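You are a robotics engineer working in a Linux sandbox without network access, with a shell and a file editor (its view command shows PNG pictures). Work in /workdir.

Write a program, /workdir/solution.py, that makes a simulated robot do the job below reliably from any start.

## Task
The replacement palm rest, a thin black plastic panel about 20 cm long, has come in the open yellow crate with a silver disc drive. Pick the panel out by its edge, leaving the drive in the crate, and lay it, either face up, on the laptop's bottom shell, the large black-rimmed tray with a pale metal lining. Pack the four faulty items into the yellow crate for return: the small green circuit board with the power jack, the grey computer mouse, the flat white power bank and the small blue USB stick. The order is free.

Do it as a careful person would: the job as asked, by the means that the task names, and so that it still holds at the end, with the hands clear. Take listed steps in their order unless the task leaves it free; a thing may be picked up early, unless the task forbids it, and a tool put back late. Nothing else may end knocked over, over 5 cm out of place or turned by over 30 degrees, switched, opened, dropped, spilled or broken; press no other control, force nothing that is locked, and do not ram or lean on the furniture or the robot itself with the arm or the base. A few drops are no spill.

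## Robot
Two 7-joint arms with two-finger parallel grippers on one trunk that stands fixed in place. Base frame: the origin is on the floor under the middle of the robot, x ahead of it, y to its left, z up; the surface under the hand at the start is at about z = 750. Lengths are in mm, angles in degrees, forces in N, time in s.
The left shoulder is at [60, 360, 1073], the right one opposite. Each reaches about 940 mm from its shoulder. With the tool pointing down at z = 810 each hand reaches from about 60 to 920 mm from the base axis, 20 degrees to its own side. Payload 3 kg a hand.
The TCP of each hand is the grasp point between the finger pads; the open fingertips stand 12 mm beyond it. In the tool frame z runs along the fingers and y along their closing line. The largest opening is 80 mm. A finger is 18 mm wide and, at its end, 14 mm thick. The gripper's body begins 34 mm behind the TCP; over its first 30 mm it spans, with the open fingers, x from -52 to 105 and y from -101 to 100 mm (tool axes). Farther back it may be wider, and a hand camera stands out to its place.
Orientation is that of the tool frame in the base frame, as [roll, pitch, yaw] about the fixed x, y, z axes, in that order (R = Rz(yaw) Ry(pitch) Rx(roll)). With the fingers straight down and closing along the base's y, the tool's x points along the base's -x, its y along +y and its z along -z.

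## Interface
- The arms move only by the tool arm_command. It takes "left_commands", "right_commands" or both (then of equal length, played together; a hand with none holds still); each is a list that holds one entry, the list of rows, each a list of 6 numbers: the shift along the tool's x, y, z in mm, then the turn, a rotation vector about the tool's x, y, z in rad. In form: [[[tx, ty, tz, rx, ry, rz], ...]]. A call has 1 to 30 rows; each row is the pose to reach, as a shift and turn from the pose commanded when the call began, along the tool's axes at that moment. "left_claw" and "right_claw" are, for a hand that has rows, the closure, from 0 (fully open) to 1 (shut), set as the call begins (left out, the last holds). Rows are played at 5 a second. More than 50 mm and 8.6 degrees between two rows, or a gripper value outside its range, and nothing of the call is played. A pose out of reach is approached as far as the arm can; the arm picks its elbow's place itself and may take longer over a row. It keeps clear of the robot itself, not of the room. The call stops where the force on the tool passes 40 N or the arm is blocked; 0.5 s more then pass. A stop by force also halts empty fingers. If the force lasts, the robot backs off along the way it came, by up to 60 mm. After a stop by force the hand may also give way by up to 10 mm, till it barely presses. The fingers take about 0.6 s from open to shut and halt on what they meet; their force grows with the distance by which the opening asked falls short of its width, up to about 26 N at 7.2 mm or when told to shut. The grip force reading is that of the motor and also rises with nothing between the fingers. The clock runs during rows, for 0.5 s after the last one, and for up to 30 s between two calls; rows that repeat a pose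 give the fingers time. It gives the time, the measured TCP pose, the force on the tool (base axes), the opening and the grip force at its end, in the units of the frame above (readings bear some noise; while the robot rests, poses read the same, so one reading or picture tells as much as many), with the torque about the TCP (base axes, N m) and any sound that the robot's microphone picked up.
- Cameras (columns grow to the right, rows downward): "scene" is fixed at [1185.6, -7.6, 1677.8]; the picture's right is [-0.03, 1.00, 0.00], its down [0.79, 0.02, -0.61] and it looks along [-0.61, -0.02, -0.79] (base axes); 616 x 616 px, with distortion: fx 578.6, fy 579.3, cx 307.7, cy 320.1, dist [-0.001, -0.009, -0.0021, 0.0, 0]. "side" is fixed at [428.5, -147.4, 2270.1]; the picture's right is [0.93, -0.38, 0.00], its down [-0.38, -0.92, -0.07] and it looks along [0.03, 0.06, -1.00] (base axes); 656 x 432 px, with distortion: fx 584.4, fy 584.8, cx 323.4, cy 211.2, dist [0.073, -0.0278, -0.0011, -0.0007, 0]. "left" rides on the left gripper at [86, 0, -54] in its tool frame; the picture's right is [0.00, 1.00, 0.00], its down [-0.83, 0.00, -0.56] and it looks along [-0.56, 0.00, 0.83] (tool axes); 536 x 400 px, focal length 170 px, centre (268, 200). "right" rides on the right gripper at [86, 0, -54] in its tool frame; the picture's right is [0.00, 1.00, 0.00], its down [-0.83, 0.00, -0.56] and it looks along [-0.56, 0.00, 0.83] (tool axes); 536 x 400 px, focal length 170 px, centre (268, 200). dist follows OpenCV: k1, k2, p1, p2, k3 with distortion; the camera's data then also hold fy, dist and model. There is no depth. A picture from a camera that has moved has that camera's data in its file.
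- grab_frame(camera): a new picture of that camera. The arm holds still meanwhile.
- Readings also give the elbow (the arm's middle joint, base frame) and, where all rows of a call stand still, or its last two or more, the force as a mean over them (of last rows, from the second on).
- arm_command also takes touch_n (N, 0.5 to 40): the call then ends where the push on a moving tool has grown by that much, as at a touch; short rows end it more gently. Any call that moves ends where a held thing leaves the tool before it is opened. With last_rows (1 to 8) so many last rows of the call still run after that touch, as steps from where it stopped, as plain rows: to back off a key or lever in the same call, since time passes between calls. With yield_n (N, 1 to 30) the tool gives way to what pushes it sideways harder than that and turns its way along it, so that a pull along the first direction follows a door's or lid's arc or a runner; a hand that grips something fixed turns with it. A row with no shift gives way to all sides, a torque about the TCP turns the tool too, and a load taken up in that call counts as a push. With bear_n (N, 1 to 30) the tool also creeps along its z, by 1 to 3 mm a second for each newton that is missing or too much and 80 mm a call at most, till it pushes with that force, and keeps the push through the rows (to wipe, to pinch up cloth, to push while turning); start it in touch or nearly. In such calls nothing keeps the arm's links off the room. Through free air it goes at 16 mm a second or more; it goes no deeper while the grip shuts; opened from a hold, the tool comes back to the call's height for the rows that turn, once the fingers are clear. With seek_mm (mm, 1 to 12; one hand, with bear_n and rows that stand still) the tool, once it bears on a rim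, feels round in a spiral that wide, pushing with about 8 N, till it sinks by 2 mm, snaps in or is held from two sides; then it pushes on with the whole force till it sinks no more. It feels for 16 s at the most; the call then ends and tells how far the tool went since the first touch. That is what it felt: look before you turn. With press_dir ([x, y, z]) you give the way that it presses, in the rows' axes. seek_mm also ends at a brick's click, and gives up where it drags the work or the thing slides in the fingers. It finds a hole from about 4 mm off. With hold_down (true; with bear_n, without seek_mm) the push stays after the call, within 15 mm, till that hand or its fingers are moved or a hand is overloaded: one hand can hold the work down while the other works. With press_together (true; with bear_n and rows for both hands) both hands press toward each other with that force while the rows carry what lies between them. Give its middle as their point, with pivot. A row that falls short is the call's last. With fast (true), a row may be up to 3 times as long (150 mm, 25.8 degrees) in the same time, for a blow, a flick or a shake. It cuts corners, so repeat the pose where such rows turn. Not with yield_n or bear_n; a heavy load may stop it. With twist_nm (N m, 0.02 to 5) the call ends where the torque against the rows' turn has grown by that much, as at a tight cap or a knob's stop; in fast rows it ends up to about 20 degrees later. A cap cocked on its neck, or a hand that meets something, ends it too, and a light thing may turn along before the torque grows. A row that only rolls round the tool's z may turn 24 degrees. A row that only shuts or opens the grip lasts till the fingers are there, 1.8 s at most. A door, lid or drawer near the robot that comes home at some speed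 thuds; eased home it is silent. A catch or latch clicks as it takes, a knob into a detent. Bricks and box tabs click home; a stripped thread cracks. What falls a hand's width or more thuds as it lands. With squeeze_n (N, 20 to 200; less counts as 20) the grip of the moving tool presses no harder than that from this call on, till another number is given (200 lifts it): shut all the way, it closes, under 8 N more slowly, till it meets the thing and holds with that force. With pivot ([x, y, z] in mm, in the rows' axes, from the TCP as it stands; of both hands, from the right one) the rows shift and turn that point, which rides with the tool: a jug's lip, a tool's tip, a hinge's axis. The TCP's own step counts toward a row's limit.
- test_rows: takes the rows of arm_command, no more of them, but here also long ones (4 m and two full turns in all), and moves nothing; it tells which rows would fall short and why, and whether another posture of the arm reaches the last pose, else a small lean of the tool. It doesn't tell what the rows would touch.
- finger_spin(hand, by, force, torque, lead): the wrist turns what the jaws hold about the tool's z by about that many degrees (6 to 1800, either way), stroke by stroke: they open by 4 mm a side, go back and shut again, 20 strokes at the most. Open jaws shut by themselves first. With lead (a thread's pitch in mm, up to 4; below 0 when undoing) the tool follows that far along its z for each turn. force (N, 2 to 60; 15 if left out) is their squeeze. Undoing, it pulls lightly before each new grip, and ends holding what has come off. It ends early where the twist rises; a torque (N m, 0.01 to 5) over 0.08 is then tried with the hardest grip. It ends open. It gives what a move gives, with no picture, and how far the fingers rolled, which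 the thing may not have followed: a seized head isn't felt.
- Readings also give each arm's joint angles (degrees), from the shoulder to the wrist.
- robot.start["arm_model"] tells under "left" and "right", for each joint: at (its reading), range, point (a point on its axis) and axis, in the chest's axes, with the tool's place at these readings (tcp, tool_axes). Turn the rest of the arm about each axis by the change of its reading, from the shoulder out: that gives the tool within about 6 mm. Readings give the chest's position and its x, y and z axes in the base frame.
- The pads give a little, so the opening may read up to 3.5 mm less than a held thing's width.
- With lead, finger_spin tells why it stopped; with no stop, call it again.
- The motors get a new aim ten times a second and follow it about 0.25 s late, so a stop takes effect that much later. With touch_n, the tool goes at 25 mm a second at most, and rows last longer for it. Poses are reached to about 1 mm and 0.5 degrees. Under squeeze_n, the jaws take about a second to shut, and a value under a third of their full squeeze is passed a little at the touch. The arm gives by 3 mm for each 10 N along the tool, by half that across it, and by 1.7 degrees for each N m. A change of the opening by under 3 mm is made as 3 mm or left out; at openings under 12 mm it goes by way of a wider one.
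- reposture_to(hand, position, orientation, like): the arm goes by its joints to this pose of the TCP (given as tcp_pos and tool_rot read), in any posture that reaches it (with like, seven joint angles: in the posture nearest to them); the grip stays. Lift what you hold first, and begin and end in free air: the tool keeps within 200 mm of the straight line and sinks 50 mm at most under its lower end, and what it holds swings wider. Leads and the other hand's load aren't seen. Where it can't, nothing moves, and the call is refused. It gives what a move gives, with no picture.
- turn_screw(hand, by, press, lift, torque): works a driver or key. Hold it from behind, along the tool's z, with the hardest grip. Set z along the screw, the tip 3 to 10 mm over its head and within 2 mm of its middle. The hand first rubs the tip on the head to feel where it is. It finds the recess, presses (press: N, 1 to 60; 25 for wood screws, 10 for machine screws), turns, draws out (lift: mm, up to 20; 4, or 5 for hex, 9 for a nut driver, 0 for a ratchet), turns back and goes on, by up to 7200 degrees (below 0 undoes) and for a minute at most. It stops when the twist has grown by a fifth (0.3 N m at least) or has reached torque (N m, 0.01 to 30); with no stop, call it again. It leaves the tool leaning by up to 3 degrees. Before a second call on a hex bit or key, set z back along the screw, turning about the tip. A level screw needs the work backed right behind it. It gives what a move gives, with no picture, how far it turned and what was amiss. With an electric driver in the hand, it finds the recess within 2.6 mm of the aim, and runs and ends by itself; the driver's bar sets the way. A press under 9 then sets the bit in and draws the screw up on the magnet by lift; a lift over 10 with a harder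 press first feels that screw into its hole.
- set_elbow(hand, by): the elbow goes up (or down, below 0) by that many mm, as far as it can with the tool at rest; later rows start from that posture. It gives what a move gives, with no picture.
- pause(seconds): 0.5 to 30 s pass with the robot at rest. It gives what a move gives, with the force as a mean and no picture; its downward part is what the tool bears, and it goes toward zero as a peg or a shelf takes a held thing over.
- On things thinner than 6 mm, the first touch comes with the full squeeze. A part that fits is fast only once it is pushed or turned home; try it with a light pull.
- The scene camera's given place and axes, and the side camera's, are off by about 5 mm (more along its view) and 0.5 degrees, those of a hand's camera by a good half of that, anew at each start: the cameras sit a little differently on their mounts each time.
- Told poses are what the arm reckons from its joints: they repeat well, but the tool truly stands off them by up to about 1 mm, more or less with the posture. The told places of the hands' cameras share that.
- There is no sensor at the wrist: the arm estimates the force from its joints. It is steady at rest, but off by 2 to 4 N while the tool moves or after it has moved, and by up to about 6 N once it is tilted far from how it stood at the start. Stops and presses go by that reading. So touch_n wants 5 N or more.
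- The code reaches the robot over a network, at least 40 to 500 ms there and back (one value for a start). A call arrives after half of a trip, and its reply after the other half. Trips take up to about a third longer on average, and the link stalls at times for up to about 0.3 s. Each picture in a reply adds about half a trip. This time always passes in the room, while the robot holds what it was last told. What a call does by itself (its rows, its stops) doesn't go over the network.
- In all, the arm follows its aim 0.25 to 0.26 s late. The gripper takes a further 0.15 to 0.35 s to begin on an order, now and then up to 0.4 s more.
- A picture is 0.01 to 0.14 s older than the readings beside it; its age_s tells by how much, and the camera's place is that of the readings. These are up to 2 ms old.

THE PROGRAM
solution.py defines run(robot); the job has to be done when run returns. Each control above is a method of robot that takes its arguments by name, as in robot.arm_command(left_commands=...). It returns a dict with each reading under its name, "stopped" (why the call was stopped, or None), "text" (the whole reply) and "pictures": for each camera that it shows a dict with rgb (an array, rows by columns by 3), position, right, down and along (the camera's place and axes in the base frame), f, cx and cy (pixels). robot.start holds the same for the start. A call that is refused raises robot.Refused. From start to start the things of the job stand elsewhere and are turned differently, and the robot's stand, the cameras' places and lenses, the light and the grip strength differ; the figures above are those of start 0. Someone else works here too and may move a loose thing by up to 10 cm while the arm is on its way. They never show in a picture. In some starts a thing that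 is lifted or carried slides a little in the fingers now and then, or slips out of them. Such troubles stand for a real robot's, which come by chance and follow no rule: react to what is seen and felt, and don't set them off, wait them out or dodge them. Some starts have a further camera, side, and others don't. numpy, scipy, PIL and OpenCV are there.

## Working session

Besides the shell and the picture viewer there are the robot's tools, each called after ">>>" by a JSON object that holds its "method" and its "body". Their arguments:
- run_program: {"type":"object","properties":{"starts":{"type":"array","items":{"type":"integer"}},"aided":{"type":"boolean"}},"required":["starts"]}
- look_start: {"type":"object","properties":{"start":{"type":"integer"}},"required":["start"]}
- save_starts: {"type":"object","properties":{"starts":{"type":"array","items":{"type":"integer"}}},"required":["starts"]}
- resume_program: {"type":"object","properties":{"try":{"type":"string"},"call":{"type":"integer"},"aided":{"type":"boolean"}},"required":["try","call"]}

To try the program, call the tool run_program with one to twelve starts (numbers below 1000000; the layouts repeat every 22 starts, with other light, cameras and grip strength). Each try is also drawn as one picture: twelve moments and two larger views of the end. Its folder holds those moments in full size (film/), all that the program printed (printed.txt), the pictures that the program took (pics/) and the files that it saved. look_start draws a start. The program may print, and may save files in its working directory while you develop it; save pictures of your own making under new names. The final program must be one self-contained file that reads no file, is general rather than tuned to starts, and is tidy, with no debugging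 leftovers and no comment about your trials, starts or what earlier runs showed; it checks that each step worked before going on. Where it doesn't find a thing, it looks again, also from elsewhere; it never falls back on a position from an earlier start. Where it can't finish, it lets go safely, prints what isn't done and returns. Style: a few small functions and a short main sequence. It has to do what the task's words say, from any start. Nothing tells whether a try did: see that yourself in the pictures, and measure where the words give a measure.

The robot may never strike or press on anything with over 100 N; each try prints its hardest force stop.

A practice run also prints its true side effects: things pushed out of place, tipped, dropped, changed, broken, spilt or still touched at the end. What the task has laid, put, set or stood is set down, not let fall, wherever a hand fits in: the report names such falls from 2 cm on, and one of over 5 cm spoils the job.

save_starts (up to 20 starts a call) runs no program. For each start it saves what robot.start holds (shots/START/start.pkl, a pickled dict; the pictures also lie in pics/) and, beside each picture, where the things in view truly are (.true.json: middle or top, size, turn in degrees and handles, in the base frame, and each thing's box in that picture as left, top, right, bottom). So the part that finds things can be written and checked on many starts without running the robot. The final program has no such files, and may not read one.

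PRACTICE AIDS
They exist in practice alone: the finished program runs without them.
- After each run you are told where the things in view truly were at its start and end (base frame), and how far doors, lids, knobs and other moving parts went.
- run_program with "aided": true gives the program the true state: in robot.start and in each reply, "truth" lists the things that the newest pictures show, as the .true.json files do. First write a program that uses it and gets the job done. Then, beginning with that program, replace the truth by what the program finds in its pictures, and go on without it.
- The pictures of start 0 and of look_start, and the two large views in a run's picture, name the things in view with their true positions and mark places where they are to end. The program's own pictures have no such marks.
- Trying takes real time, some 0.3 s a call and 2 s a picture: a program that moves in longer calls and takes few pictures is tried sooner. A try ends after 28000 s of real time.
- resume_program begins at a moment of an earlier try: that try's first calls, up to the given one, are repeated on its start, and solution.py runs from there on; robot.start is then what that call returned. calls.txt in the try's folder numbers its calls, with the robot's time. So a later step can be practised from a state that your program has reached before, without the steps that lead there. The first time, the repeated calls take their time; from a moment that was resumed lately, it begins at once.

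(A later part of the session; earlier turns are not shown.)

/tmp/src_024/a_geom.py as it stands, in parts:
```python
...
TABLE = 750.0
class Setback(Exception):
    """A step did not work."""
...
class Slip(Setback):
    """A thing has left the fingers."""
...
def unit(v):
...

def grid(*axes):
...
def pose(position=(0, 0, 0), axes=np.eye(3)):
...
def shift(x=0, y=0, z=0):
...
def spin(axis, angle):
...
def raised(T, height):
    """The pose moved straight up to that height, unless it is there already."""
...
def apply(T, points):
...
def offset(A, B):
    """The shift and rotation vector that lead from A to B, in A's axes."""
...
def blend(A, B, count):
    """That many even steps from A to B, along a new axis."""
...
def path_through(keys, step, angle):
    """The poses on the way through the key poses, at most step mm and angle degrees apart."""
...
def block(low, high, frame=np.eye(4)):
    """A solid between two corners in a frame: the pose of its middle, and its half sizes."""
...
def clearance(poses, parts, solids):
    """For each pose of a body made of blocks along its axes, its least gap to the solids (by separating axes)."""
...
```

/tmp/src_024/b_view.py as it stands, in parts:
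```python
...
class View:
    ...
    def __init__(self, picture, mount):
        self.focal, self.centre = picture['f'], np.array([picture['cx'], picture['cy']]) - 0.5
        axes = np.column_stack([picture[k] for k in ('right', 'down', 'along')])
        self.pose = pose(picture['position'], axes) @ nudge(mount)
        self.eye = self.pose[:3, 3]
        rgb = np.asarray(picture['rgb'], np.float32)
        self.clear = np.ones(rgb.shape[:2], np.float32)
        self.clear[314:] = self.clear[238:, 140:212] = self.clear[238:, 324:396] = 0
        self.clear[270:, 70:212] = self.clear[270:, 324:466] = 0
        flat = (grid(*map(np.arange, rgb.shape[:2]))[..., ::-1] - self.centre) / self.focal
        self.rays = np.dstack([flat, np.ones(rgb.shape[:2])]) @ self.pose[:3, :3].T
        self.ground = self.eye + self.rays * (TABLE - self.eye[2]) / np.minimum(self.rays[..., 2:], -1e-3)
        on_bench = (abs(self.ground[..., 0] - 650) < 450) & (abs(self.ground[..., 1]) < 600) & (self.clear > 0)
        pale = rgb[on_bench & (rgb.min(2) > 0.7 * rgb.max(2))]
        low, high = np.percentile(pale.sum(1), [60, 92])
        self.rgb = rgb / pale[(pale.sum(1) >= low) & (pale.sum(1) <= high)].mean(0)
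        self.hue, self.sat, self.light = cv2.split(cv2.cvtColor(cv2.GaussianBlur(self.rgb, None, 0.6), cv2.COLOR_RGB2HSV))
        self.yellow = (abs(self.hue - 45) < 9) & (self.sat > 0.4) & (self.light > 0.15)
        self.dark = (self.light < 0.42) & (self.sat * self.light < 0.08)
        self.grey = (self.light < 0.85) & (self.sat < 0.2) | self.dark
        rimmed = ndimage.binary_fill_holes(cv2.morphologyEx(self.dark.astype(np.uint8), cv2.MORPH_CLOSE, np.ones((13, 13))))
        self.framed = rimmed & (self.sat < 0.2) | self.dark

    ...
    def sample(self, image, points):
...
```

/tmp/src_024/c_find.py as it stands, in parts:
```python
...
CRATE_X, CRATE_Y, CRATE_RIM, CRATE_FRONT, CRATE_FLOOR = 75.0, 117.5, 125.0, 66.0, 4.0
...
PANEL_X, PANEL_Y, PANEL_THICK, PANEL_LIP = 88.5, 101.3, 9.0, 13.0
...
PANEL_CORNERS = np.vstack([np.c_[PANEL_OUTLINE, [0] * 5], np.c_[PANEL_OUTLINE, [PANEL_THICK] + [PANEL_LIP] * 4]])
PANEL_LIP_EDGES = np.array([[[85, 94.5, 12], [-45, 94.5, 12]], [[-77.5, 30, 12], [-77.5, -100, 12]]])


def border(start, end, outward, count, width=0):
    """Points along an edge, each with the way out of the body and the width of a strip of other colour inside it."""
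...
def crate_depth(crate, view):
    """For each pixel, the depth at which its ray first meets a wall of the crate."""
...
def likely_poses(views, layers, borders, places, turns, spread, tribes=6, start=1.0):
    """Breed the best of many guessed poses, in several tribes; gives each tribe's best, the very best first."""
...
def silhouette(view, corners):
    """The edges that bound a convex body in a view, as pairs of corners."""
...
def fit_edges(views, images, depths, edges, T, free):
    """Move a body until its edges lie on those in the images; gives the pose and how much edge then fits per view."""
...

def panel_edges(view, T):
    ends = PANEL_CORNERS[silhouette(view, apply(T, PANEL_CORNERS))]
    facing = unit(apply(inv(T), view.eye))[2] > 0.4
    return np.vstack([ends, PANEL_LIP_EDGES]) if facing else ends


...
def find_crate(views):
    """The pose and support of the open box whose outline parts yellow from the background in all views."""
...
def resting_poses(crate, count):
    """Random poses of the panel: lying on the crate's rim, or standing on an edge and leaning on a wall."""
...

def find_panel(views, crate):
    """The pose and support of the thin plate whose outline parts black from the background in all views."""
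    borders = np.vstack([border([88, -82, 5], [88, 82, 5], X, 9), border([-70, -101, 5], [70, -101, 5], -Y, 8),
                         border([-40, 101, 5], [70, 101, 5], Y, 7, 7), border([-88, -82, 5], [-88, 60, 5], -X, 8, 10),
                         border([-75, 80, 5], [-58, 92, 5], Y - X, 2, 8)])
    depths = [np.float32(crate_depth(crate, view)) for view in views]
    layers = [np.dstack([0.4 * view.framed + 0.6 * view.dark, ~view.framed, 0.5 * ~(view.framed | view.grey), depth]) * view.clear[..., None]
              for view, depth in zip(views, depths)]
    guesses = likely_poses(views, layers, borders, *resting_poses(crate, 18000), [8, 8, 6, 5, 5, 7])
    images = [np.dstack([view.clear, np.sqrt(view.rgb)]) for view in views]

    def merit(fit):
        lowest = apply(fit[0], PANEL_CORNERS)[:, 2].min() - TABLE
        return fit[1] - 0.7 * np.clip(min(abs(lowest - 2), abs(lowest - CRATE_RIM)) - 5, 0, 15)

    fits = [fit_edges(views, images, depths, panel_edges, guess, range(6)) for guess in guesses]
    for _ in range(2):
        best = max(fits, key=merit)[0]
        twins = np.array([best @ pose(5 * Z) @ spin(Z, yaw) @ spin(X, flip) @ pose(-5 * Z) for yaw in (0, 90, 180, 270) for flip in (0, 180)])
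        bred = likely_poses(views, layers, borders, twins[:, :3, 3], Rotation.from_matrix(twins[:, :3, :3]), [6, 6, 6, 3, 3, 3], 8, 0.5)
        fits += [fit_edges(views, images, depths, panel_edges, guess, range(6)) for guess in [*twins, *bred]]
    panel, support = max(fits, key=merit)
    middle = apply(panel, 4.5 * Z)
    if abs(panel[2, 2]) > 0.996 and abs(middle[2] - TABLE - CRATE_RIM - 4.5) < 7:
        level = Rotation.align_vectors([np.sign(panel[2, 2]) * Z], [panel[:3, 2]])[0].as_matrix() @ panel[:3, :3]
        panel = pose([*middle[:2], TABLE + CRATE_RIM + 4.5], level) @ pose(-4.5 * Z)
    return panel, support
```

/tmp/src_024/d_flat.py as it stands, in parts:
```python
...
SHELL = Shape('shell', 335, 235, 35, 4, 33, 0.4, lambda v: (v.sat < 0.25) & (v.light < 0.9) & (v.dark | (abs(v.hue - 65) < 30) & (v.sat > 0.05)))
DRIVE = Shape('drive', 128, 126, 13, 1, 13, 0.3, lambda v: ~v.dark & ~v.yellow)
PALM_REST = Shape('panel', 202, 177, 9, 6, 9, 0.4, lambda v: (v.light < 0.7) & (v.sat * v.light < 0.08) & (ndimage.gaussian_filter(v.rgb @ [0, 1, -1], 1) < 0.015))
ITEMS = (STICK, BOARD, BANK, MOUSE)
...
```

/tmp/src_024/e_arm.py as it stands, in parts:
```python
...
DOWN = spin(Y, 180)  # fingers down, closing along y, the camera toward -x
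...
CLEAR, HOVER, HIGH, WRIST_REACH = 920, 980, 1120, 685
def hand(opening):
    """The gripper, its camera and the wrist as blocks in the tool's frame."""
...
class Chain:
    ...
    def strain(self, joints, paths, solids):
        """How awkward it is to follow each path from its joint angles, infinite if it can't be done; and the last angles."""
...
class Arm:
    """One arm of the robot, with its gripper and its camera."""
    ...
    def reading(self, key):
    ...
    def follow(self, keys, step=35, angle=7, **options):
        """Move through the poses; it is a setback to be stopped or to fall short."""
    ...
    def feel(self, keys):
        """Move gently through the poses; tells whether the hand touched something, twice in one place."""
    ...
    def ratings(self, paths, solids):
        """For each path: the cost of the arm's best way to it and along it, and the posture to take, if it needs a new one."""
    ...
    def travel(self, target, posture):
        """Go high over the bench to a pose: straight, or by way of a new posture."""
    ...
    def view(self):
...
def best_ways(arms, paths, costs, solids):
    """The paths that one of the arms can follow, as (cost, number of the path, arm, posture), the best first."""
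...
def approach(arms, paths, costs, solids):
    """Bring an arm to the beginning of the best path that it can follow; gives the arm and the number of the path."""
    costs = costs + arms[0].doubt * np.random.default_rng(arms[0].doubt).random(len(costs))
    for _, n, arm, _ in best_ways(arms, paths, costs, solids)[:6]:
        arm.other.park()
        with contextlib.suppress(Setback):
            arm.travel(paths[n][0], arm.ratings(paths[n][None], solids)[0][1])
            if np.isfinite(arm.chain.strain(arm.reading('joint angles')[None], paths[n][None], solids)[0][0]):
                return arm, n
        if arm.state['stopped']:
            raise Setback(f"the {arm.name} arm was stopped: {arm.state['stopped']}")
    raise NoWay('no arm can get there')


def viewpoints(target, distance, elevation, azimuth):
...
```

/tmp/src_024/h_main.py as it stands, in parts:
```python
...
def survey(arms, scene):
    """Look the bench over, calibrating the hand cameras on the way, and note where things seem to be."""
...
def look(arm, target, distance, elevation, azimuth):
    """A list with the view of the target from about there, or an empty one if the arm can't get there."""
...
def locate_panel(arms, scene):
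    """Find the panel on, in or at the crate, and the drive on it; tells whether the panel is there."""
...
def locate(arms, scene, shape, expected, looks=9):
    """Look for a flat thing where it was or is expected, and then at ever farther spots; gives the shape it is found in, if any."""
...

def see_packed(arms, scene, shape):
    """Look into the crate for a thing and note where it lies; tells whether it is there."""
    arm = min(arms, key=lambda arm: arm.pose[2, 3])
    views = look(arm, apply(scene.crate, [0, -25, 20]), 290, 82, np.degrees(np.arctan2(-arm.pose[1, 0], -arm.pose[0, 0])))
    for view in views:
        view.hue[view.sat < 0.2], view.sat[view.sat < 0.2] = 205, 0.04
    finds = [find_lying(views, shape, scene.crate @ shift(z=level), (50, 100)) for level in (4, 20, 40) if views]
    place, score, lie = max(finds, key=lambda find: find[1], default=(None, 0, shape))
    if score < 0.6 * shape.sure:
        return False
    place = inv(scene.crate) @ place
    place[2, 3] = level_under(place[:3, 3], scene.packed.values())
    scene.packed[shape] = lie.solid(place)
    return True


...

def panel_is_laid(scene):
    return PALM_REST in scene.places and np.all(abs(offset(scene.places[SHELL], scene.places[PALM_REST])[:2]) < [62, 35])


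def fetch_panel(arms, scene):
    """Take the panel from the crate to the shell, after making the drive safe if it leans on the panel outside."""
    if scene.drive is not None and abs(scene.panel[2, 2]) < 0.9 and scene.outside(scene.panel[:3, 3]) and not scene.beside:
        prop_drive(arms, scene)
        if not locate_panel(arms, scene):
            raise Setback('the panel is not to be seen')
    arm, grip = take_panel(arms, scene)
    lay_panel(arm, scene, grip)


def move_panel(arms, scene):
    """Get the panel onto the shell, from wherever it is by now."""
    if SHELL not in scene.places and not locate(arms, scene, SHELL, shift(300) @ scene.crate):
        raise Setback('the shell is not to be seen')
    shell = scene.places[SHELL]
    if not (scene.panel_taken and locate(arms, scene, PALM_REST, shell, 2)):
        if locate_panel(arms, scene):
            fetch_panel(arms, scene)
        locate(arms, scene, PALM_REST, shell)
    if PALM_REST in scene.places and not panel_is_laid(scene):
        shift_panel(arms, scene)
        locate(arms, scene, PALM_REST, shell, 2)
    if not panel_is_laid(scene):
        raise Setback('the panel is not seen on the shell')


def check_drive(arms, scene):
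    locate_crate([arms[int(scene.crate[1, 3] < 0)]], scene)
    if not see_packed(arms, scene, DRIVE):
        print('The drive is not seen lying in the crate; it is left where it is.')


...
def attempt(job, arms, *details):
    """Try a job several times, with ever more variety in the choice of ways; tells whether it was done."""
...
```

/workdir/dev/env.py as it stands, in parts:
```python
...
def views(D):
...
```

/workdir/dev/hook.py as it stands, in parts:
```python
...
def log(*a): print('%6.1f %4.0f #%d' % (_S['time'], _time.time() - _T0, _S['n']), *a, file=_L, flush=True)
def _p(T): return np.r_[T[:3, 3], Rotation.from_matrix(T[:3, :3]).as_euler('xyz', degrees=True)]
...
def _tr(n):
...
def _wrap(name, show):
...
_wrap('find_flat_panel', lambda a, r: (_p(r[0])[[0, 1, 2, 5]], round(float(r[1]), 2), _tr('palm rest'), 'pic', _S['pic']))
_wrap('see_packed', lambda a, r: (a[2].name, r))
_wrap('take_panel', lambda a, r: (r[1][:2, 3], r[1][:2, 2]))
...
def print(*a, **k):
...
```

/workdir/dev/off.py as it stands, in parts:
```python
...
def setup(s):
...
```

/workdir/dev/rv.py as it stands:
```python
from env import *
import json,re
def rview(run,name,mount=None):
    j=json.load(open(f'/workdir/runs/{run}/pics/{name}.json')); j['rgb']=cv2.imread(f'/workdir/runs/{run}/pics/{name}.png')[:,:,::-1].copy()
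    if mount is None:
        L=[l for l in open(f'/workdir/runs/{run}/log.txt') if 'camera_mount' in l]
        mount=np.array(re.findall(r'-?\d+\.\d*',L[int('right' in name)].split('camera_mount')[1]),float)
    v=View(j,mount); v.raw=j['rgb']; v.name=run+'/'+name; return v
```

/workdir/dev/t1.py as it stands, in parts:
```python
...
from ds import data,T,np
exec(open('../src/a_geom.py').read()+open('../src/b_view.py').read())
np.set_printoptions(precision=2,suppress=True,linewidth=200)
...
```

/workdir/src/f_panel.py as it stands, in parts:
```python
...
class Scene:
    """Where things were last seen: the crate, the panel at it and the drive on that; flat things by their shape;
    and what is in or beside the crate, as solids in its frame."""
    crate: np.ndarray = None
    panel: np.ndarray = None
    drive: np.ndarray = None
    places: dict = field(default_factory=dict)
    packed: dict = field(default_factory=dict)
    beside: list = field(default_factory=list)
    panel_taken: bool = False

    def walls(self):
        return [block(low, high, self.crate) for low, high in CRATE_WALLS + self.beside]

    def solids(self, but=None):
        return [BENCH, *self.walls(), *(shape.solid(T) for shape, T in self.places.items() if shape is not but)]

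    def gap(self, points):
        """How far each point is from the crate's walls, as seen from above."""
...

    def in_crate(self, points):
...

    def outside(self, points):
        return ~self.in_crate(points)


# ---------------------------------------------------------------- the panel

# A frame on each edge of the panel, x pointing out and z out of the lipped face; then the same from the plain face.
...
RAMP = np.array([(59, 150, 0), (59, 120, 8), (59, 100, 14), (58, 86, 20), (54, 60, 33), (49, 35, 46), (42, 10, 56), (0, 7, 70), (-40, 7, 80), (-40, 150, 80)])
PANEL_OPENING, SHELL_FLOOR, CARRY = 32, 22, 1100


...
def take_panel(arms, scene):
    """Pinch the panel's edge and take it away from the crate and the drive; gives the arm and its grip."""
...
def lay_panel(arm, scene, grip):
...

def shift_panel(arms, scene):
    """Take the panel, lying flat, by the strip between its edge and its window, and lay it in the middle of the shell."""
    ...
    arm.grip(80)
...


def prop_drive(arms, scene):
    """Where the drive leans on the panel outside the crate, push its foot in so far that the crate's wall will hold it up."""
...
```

```bash
cd /workdir; ls runs/024_start51/pics/*.png | sed -n '17,21p'; ls runs/023_start7/pics/*.png | sed -n '17,18p'; cd dev; python3 - <<'E'
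from rv import *
import glob
f=sorted(glob.glob('/workdir/runs/024_start51/pics/*.png'))[16:20]+sorted(glob.glob('/workdir/runs/023_start7/pics/*.png'))[16:17]+sorted(glob.glob('/workdir/runs/023_start13/pics/*.png'))[16:17]
ims=[]
for p in f:
    v=rview(p.split('/')[3],p.split('/')[-1][:-4])
    a=np.uint8(np.clip(v.rgb**0.6*230,0,255))[60:330,100:436]; m=np.uint8(PALM_REST.colour(v)*255)[60:330,100:436]
    ims.append(cv2.resize(np.vstack([a,np.dstack([m]*3)]),None,fx=1.5,fy=1.5,interpolation=cv2.INTER_CUBIC))
cv2.imwrite('/workdir/v/a.png',np.vstack([np.hstack(ims[:3]),np.hstack(ims[3:])])[:,:,::-1])
E
```

```text
runs/024_start51/pics/075_left.png
runs/024_start51/pics/081_right.png
runs/024_start51/pics/096_left.png
runs/024_start51/pics/108_left.png
runs/024_start51/pics/125_left.png
runs/023_start7/pics/075_left.png
runs/023_start7/pics/081_right.png
```

View /workdir/v/a.png

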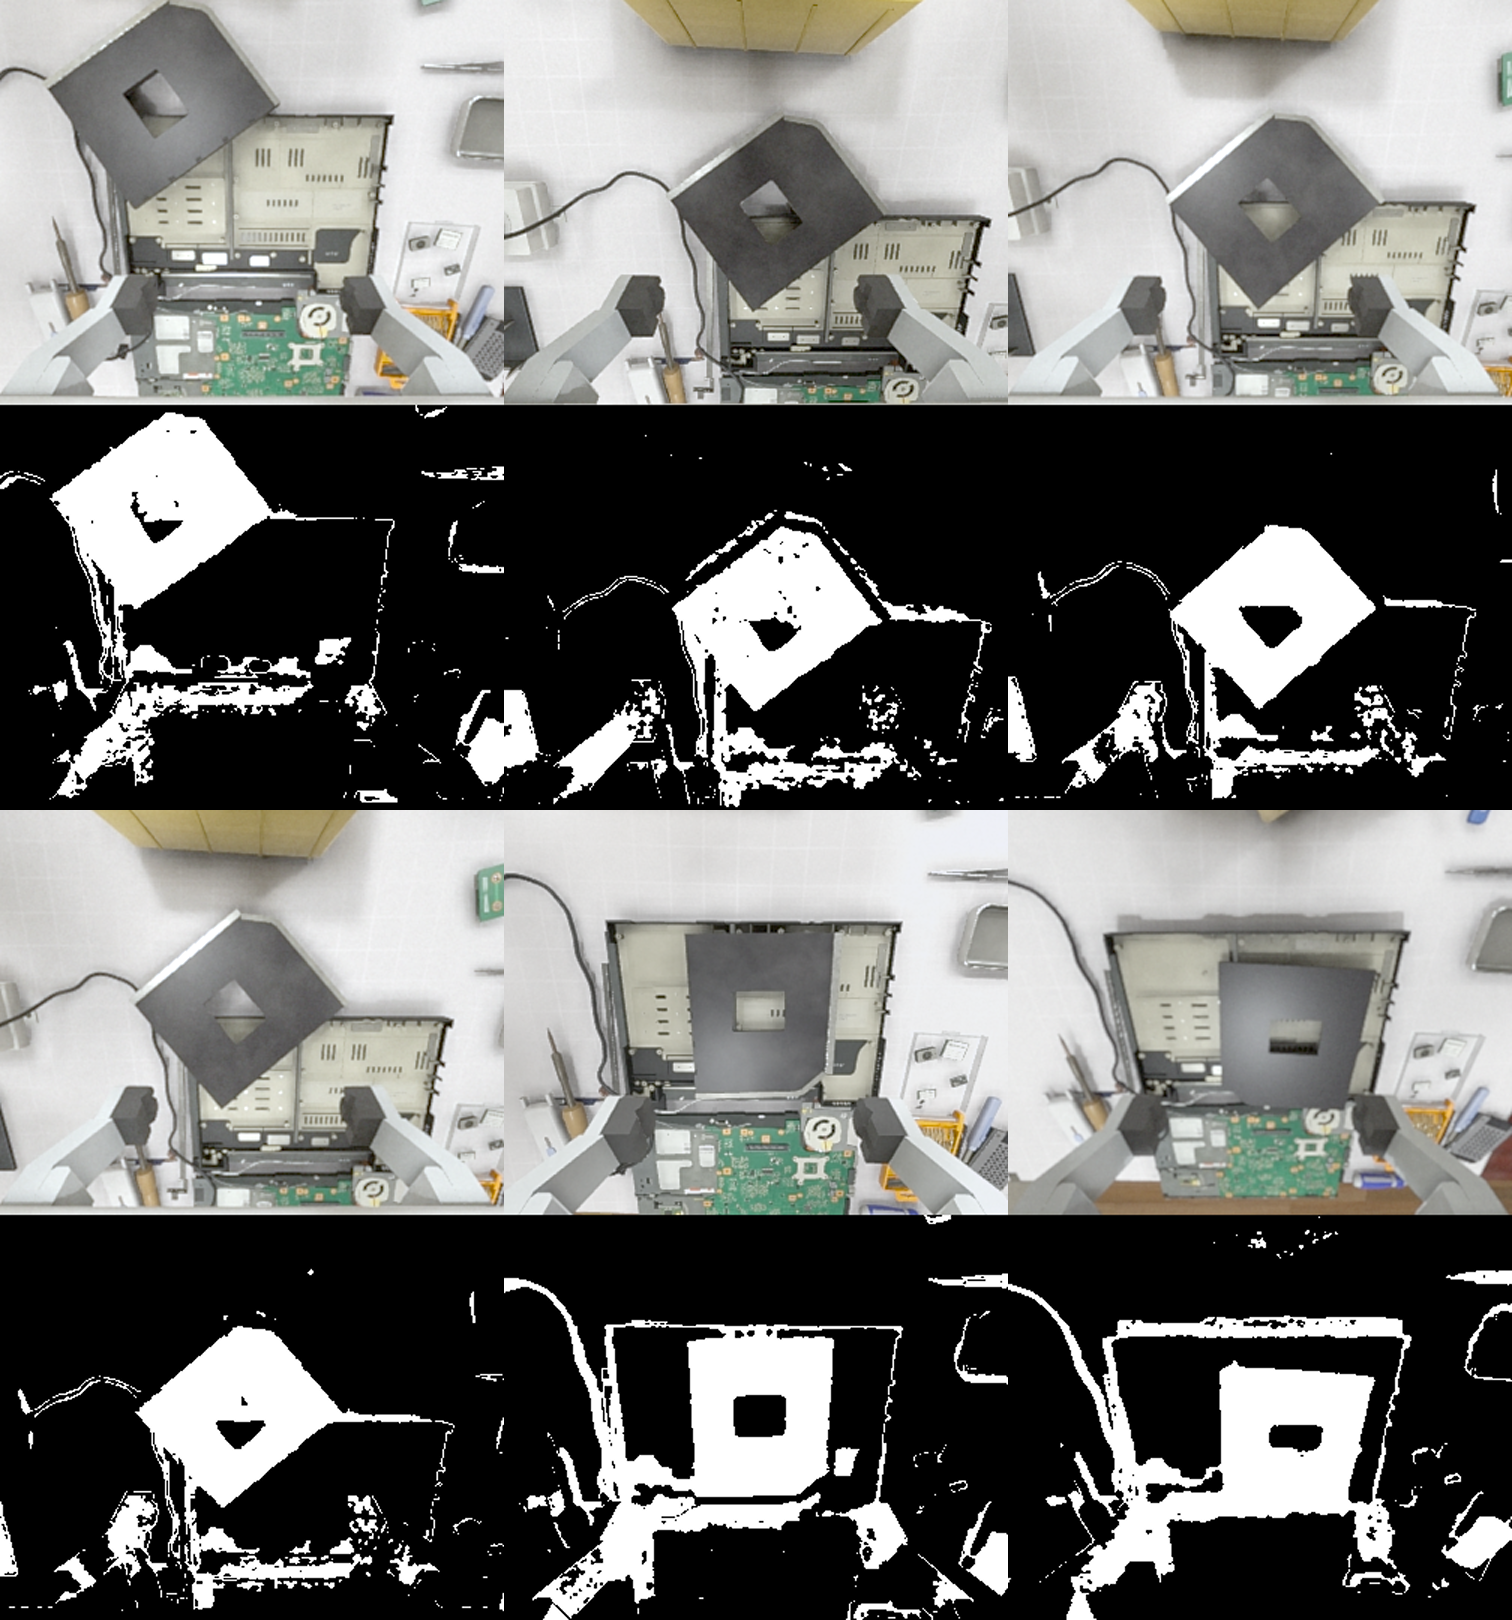

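```bash
cd /workdir; python3 - <<'E'
p='src/c_find.py'; s=open(p).read()
a=s.index('def find_panel(views, crate):')
s=s[:a]+'''def fit_panel(views, layers, places, turns, merit):
    """From many guesses, the pose and support of the thin plate whose outline parts black from the background in all views."""
    borders = np.vstack([border([88, -82, 5], [88, 82, 5], X, 9), border([-70, -101, 5], [70, -101, 5], -Y, 8),
                         border([-40, 101, 5], [70, 101, 5], Y, 7, 7), border([-88, -82, 5], [-88, 60, 5], -X, 8, 10),
                         border([-75, 80, 5], [-58, 92, 5], Y - X, 2, 8)])
    images, depths = [np.dstack([view.clear, np.sqrt(view.rgb)]) for view in views], [np.float32(layer[..., 3]) for layer in layers]
    guesses = likely_poses(views, layers, borders, places, turns, [8, 8, 6, 5, 5, 7])
    fits = [fit_edges(views, images, depths, panel_edges, guess, range(6)) for guess in guesses]
    for _ in range(2):
        best = max(fits, key=merit)[0]
        twins = np.array([best @ pose(5 * Z) @ spin(Z, yaw) @ spin(X, flip) @ pose(-5 * Z) for yaw in (0, 90, 180, 270) for flip in (0, 180)])
        bred = likely_poses(views, layers, borders, twins[:, :3, 3], Rotation.from_matrix(twins[:, :3, :3]), [6, 6, 6, 3, 3, 3], 8, 0.5)
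        fits += [fit_edges(views, images, depths, panel_edges, guess, range(6)) for guess in [*twins, *bred]]
    return max(fits, key=merit)


def find_panel(views, crate):
    """The pose and support of the panel on, in or at the crate."""
    def merit(fit):
        lowest = apply(fit[0], PANEL_CORNERS)[:, 2].min() - TABLE
        return fit[1] - 0.7 * np.clip(min(abs(lowest - 2), abs(lowest - CRATE_RIM)) - 5, 0, 15)

    layers = [np.dstack([0.4 * view.framed + 0.6 * view.dark, ~view.framed, 0.5 * ~(view.framed | view.grey), crate_depth(crate, view)])
              * view.clear[..., None] for view in views]
    panel, support = fit_panel(views, layers, *resting_poses(crate, 18000), merit)
    middle = apply(panel, 4.5 * Z)
    if abs(panel[2, 2]) > 0.996 and abs(middle[2] - TABLE - CRATE_RIM - 4.5) < 7:
        level = Rotation.align_vectors([np.sign(panel[2, 2]) * Z], [panel[:3, 2]])[0].as_matrix() @ panel[:3, :3]
        panel = pose([*middle[:2], TABLE + CRATE_RIM + 4.5], level) @ pose(-4.5 * Z)
    return panel, support


def find_fallen_panel(views, crate, spot):
    """The pose and support of the panel that lies near a spot, flat or tilted on other things."""
    random = np.random.default_rng(0)
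    places = random.uniform([-60, -60, TABLE], [60, 60, TABLE + 90], (12000, 3)) + [*spot, 0]
    angles = np.c_[random.uniform(0, 360, 12000), random.normal(0, 18, (12000, 2)) + random.integers(2, size=(12000, 1)) * [0, 180]]
    layers = [np.dstack([view.black, ~view.black, 0.5 * ~view.black, crate_depth(crate, view)]) * view.clear[..., None] for view in views]
    return fit_panel(views, layers, places, Rotation.from_euler('ZYX', angles, degrees=True), lambda fit: fit[1])
'''
open(p,'w').write(s)
p='src/b_view.py'; s=open(p).read()
s=s.replace('''        self.grey = (self.light''','''        self.black = (self.light < 0.7) & (self.sat * self.light < 0.08) & (ndimage.gaussian_filter(self.rgb @ [0, 1, -1], 1) < 0.015)
        self.grey = (self.light''')
open(p,'w').write(s)
p='src/d_flat.py'; s=open(p).read()
s=s.replace("lambda v: (v.light < 0.7) & (v.sat * v.light < 0.08) & (ndimage.gaussian_filter(v.rgb @ [0, 1, -1], 1) < 0.015))","lambda v: v.black)")
open(p,'w').write(s)
E
cd dev; cat > t18.py <<'E'
from rv import *
V=[rview('024_start51',n) for n in ('075_left','081_right')]
crate=shift(293,-131,750)@spin(Z,-3.)
t0=time.time(); P,sup=find_fallen_panel(V,crate,(576,-123)); print(time.time()-t0,sup,apply(P,6.5*Z),Rotation.from_matrix(P[:3,:3]).as_euler('xyz',degrees=True),np.degrees(np.arccos(P[2,2])),'truth 542,-117,786 -142 15')
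ims=[]
def rect(v,P):
    z=9 if P[2,2]>0 else 0
    c=grid(np.arange(-120,120,.5),np.arange(-120,120,.5),[z])[:,:,0]
    im=np.uint8(np.clip(v.sample(v.rgb,apply(P,c))**.6*230,0,255)).copy()
    for k in range(-100,101,10):
        u=int((k+120)*2); im[u,236:244]=(255,0,0); im[236:244,u]=(255,0,0)
    return im
ims=[rect(v,P) for v in V]
V=[rview('024_start48',n) for n in ('117_left','119_left','124_right','128_right','131_right','133_right','138_left','141_left','143_left','146_left','152_right')]
cr,_=find_crate(V[3:9]); P,sup=find_panel(V[3:],cr); print(sup,apply(P,6.5*Z),P[2,2])
V.sort(key=lambda v:-abs(unit(apply(inv(P),v.eye))[2]))
ims+=[rect(v,P) for v in V[:2]]
cv2.imwrite('/workdir/v/a.png',np.hstack(ims)[:,:,::-1])
E
python3 t18.py
```

```text
0.6444005966186523 45.09811388408 [ 556.45 -116.02  787.07] [   7.26    9.62 -143.28] 12.032000385180796 truth 542,-117,786 -142 15
54.371603996766545 [409.49 -78.07 844.87] 0.738338960187081
```

View /workdir/v/a.png

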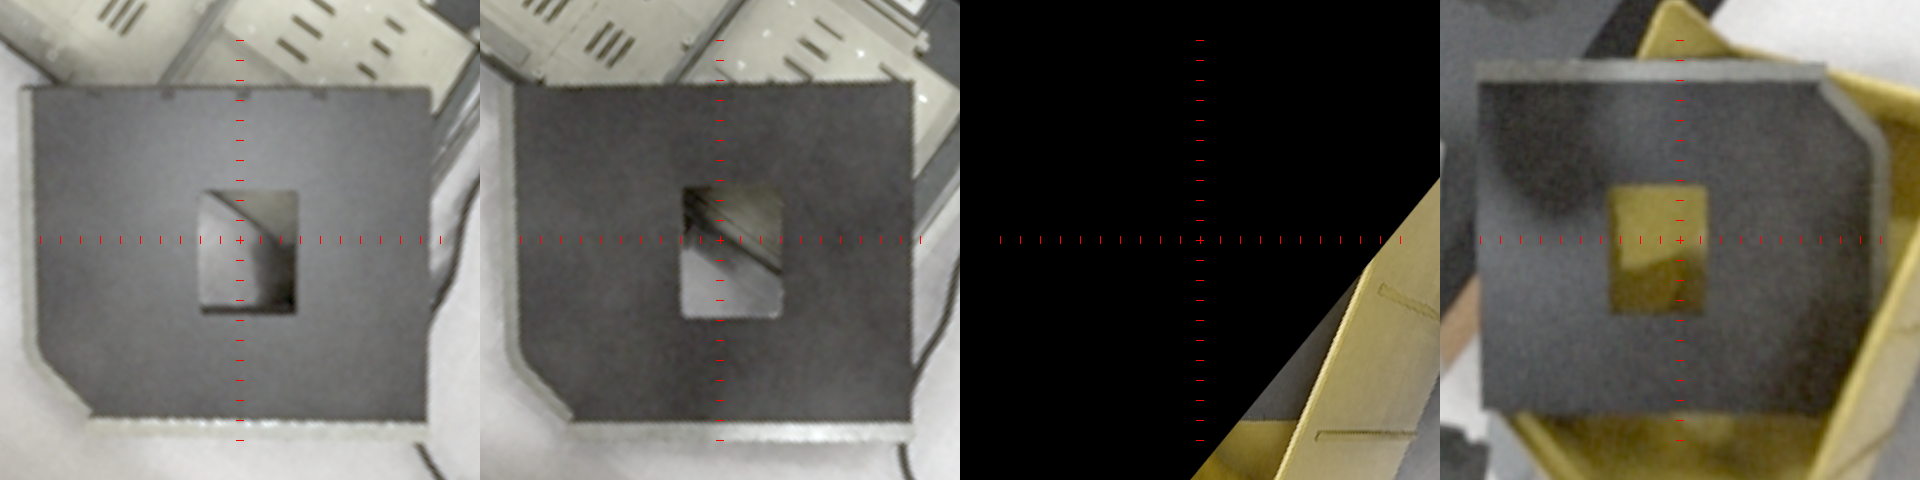

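```bash
cd /workdir; python3 - <<'E'
p='src/c_find.py'; s=open(p).read()
s=s.replace('''[[-77.5, 30, 12], [-77.5, -100, 12]]])
''','''[[-77.5, 30, 12], [-77.5, -100, 12]]])
PANEL_WINDOW = np.array([[37, -35, 5], [37, 13, 5], [-27, 13, 5], [-27, -35, 5]])[[[0, 1], [1, 2], [2, 3], [3, 0]]]
''')
s=s.replace('''def panel_edges(view, T):
    ends = PANEL_CORNERS[silhouette(view, apply(T, PANEL_CORNERS))]
''','''def panel_edges(window, view, T):
    ends = np.vstack([PANEL_CORNERS[silhouette(view, apply(T, PANEL_CORNERS))], *window[:, None]])
''')
s=s.replace("def fit_panel(views, layers, places, turns, merit):","def fit_panel(views, layers, places, turns, window, merit):")
s=s.replace('''Y - X, 2, 8)])
    images, depths = [np.dstack([view.clear, np.sqrt(view.rgb)]) for view in views], [np.float32(layer[..., 3]) for layer in layers]
''','''Y - X, 2, 8), *(border(A, B, np.cross(Z, B - A), 6)[1:-1] for A, B in window)])
    images, depths = [np.dstack([view.clear, np.sqrt(view.rgb)]) for view in views], [np.float32(layer[..., 3]) for layer in layers]
    edges = functools.partial(panel_edges, window)
''')
s=s.replace("fit_edges(views, images, depths, panel_edges, guess","fit_edges(views, images, depths, edges, guess")
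s=s.replace("*resting_poses(crate, 18000), merit)","*resting_poses(crate, 18000), PANEL_WINDOW[:0], merit)")
s=s.replace("degrees=True), lambda fit: fit[1])\n","degrees=True), PANEL_WINDOW, lambda fit: fit[1])\n")
open(p,'w').write(s)

p='src/e_arm.py'; s=open(p).read()
s=s.replace('''        with contextlib.suppress(Setback):
            arm.travel(paths[n][0], arm.ratings(paths[n][None], solids)[0][1])
            if np.isfinite(arm.chain.strain(arm.reading('joint angles')[None], paths[n][None], solids)[0][0]):
                return arm, n
        if arm.state['stopped']:
            raise Setback(f"the {arm.name} arm was stopped: {arm.state['stopped']}")
''','''        try:
            arm.travel(paths[n][0], arm.ratings(paths[n][None], solids)[0][1])
            if np.isfinite(arm.chain.strain(arm.reading('joint angles')[None], paths[n][None], solids)[0][0]):
                return arm, n
        except Setback:
            if arm.state['stopped']:
                raise
''')
open(p,'w').write(s)

p='src/f_panel.py'; s=open(p).read()
a=s.index('def shift_panel'); b=s.index('def prop_drive')
s=s[:a]+'''def shift_paths(scene):
    """Tool paths that take the lying panel by a strip between its edge and its window and lay it in the middle of the shell;
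    with their costs and the strip's width."""
    shell, face = scene.places[SHELL], np.sign(scene.panel[2, 2])
    solids = scene.solids(but=SHELL) + [block(low, high, shell) for low, high in SHELL_PARTS]
    paths, costs, widths = [], [], []
    for (side, out, along, width), roll, yaw in itertools.product(STRIPS, (90, 270), (0, 180)):
        grip = shift(out, along * face, 9) @ spin(Z, roll) @ DOWN
        start = scene.panel @ shift(z=PANEL_THICK / 2) @ spin(Z, side) @ spin(X, 90 - 90 * face) @ grip
        end, near = shell @ shift(z=SHELL_FLOOR + 2) @ spin(Z, yaw) @ grip, start @ shift(z=-35)
        keys = np.array([raised(near, HOVER), near, start, raised(start, start[2, 3] + 100), shift(z=130) @ end, shift(z=30) @ end, end])
        paths.append(np.concatenate([keys[:1], *blend(keys[:-1], keys[1:], 6)]))
        room = clearance(paths[-1][:13], hand(80), solids).min()
        costs.append(0.3 * width - 3 * min(room, 6) if room > -5 else np.inf)
        widths.append(width)
    return paths, costs, widths


def shift_panel(arms, scene):
    paths, costs, widths = shift_paths(scene)
    arm, n = approach(arms, paths, costs, scene.solids())
    _, near, start, *carry, end = paths[n][::6]
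    arm.follow([near])
    arm.feel([start])
    arm.way_back = paths[n][:11:-1]
    if abs(arm.grip(0) - widths[n]) > 8:
        raise Setback('the fingers missed the panel')
    arm.follow(carry, 20, 5)
    arm.feel([end])
    arm.grip(min(arm.width + 16, 80))
    arm.follow([shift(z=40) @ arm.pose, raised(arm.pose, HOVER)], 20)
    arm.grip(80)


'''+s[b:]
s=s.replace('''PANEL_OPENING, SHELL_FLOOR, CARRY = 32, 22, 1100
''','''# The strips between the panel's window and its edges that the fingers can span: direction, middle and width.
STRIPS = [(0, 63, -11, 51), (180, 58, 11, 61), (270, 68, 5, 66)]
PANEL_OPENING, SHELL_FLOOR, CARRY = 32, 22, 1100
SHELL_PARTS = [([-168, -118, 0], [168, 118, SHELL_FLOOR]), *(([x, -118, 0], [x + 6, 118, 35]) for x in (-168, 162)),
               *(([-168, y, 0], [168, y + 6, 35]) for y in (-118, 112))]
''')
open(p,'w').write(s)
E
cd dev; python3 t18.py
```

```text
0.8102245330810547 73.1726333449277 [ 542.63 -117.52  785.77] [ -8.88 -13.    37.39] 15.699153880441157 truth 542,-117,786 -142 15
54.371603996766545 [409.49 -78.07 844.87] 0.738338960187081
```

```bash
cd /workdir; python3 - <<'E'
p='src/h_main.py'; s=open(p).read()
a=s.index('def panel_is_laid'); b=s.index('def check_drive')
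s=s[:a]+'''def fetch_panel(arms, scene):
    """Take the panel to the shell, after making the drive safe if it leans on the panel outside the crate."""
    outside, lying = scene.outside(scene.panel[:3, 3]), abs(scene.panel[2, 2]) > 0.8
    if outside and lying and scene.drive is None:
        with contextlib.suppress(NoWay):
            return shift_panel(arms, scene)
    if outside and not lying and scene.drive is not None and not scene.beside:
        prop_drive(arms, scene)
        if not locate_panel(arms, scene):
            raise Setback('the panel is not to be seen')
    arm, grip = take_panel(arms, scene)
    lay_panel(arm, scene, grip)


def move_panel(arms, scene):
    """Get the panel onto the shell, from wherever it is by now."""
    if SHELL not in scene.places and not locate(arms, scene, SHELL, shift(300) @ scene.crate):
        raise Setback('the shell is not to be seen')
    if not (scene.panel_taken and locate_lying_panel(arms, scene, 2) or locate_panel(arms, scene) or locate_lying_panel(arms, scene, 9)):
        raise Setback('the panel is not to be seen')
    if not scene.panel_is_laid():
        fetch_panel(arms, scene)
        if not (locate_lying_panel(arms, scene, 1) and scene.panel_is_laid()):
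            raise Setback('the panel is not seen lying well on the shell')


'''+s[b:]
s=s.replace('''def see_packed(arms''','''def locate_lying_panel(arms, scene, looks):
    """Look for the panel on the shell, then on the bench; unless it lies well, find just how it lies. Tells whether it was seen."""
    if not locate(arms, scene, PALM_REST, scene.places[SHELL], looks):
        return False
    scene.panel, scene.drive = scene.places.pop(PALM_REST), None
    if scene.panel_is_laid():
        return True
    spot, arm = scene.panel[:3, 3], min(arms, key=lambda arm: arm.pose[2, 3])
    views = [view for elevation, azimuth in ((80, 0), (62, -55), (62, 55)) for view in look(arm, spot, 300, elevation, azimuth)]
    scene.panel, support = find_fallen_panel(views, scene.crate, spot[:2]) if len(views) > 1 else (None, 0)
    return support > 35


def see_packed(arms''')
open(p,'w').write(s)
p='src/f_panel.py'; s=open(p).read()
s=s.replace('''        return ~self.in_crate(points)
''','''        return ~self.in_crate(points)

    def panel_is_laid(self):
        return abs(self.panel[2, 2]) > 0.98 and np.all(abs(offset(self.places[SHELL], self.panel)[:3]) < [62, 35, 60])
''')
s=s.replace('''    """Where things were last seen: the crate, the panel at it and the drive on that; flat things by their shape;''','''    """Where things were last seen: the crate, the panel and the drive on that; flat things by their shape;''')
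open(p,'w').write(s)
p='dev/hook.py'; s=open(p).read()
s=s.replace("_wrap('see_packed'","_wrap('find_fallen_panel', lambda a, r: (_p(r[0] @ shift(z=6.5)), round(r[1], 1), _tr('palm rest'), 'pic', _S['pic']))\n_wrap('see_packed'")
open(p,'w').write(s)
E
cat > dev/expB.py <<'E'

_DROP = {456: ('travel', 0.5), 465: ('travel', 0.45), 478: ('travel', 0.55), 375: ('travel', 0.6), 436: ('travel', 0.55), 285: ('travel', 0.7), 328: ('travel', 0.5), 489: ('travel', 0.4), 405: ('travel', 0.35), 337: ('travel', 0.45)}
_follow = Arm.follow
def _f(self, keys, step=35, angle=7, **o):
    d = _S.get('drop')
    if d and self.claw == 0 and 5 < self.width < 16 and (step == 13 if d[0] == 'take' else step == 35 and norm((keys[-1] - self.pose)[:2, 3]) > 100):
        path = path_through([self.pose, *keys], step, angle)[1:]; _S['drop'] = None
        _follow(self, path[:max(int(len(path) * d[1]), 1)], step + 1, angle + 1); log('DROPPING', d, _tr('palm rest'))
        self.grip(80); self.grip(80); log('DROPPED', _tr('palm rest'), _tr('disc drive'))
        self.state['stopped'] = 'left the tool'
        raise Slip('dropped on purpose')
    _follow(self, keys, step, angle, **o)
Arm.follow = _f
def _run(robot):
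    arms, scene = [Arm(robot, 'left'), Arm(robot, 'right')], Scene()
    arms[0].other, arms[1].other = arms[::-1]
    survey(arms, scene)
    _S['drop'] = _DROP.get(round(_tr('computer mouse')[0][0]), ('travel', 0.5))
    print('laid', attempt(move_panel, arms, scene))
    attempt(check_drive, arms, scene)
E
./mk src/*.py dev/hook.py dev/expB.py; cd dev; python3 - <<'E'
from rv import *
import off
t,sc,arms=off.setup(51)
V=[rview('024_start51',n) for n in ('075_left','081_right')]
sc.panel,_=find_fallen_panel(V,sc.crate,(576,-123))
paths,costs,w=shift_paths(sc); print(np.round(costs,1)); print([(round(c,1),n,a.name) for c,n,a,q in best_ways(arms,paths,costs,sc.solids())])
print(paths[0][::6,:3,3])
E
```

```text
[11.9 11.9 11.9 11.9 15.7 15.7 15.7 15.7 16.8 16.8 16.8 16.8]
[(np.float64(17.0), np.int64(2), 'left'), (np.float64(22.3), np.int64(5), 'left'), (np.float64(22.9), np.int64(11), 'left'), (np.float64(28.3), np.int64(0), 'left'), (np.float64(33.6), np.int64(9), 'left'), (np.float64(33.8), np.int64(7), 'left'), (np.float64(37.0), np.int64(0), 'right'), (np.float64(40.5), np.int64(10), 'left'), (np.float64(52.3), np.int64(1), 'right'), (np.float64(75.2), np.int64(3), 'left'), (np.float64(94.9), np.int64(4), 'left')]
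[[586.35 -89.63 980.  ]
 [586.35 -89.63 842.03]
 [595.81 -89.2  808.34]
 [595.81 -89.2  908.34]
 [692.    46.   913.  ]
 [692.    46.   813.  ]
 [692.    46.   783.  ]]
```

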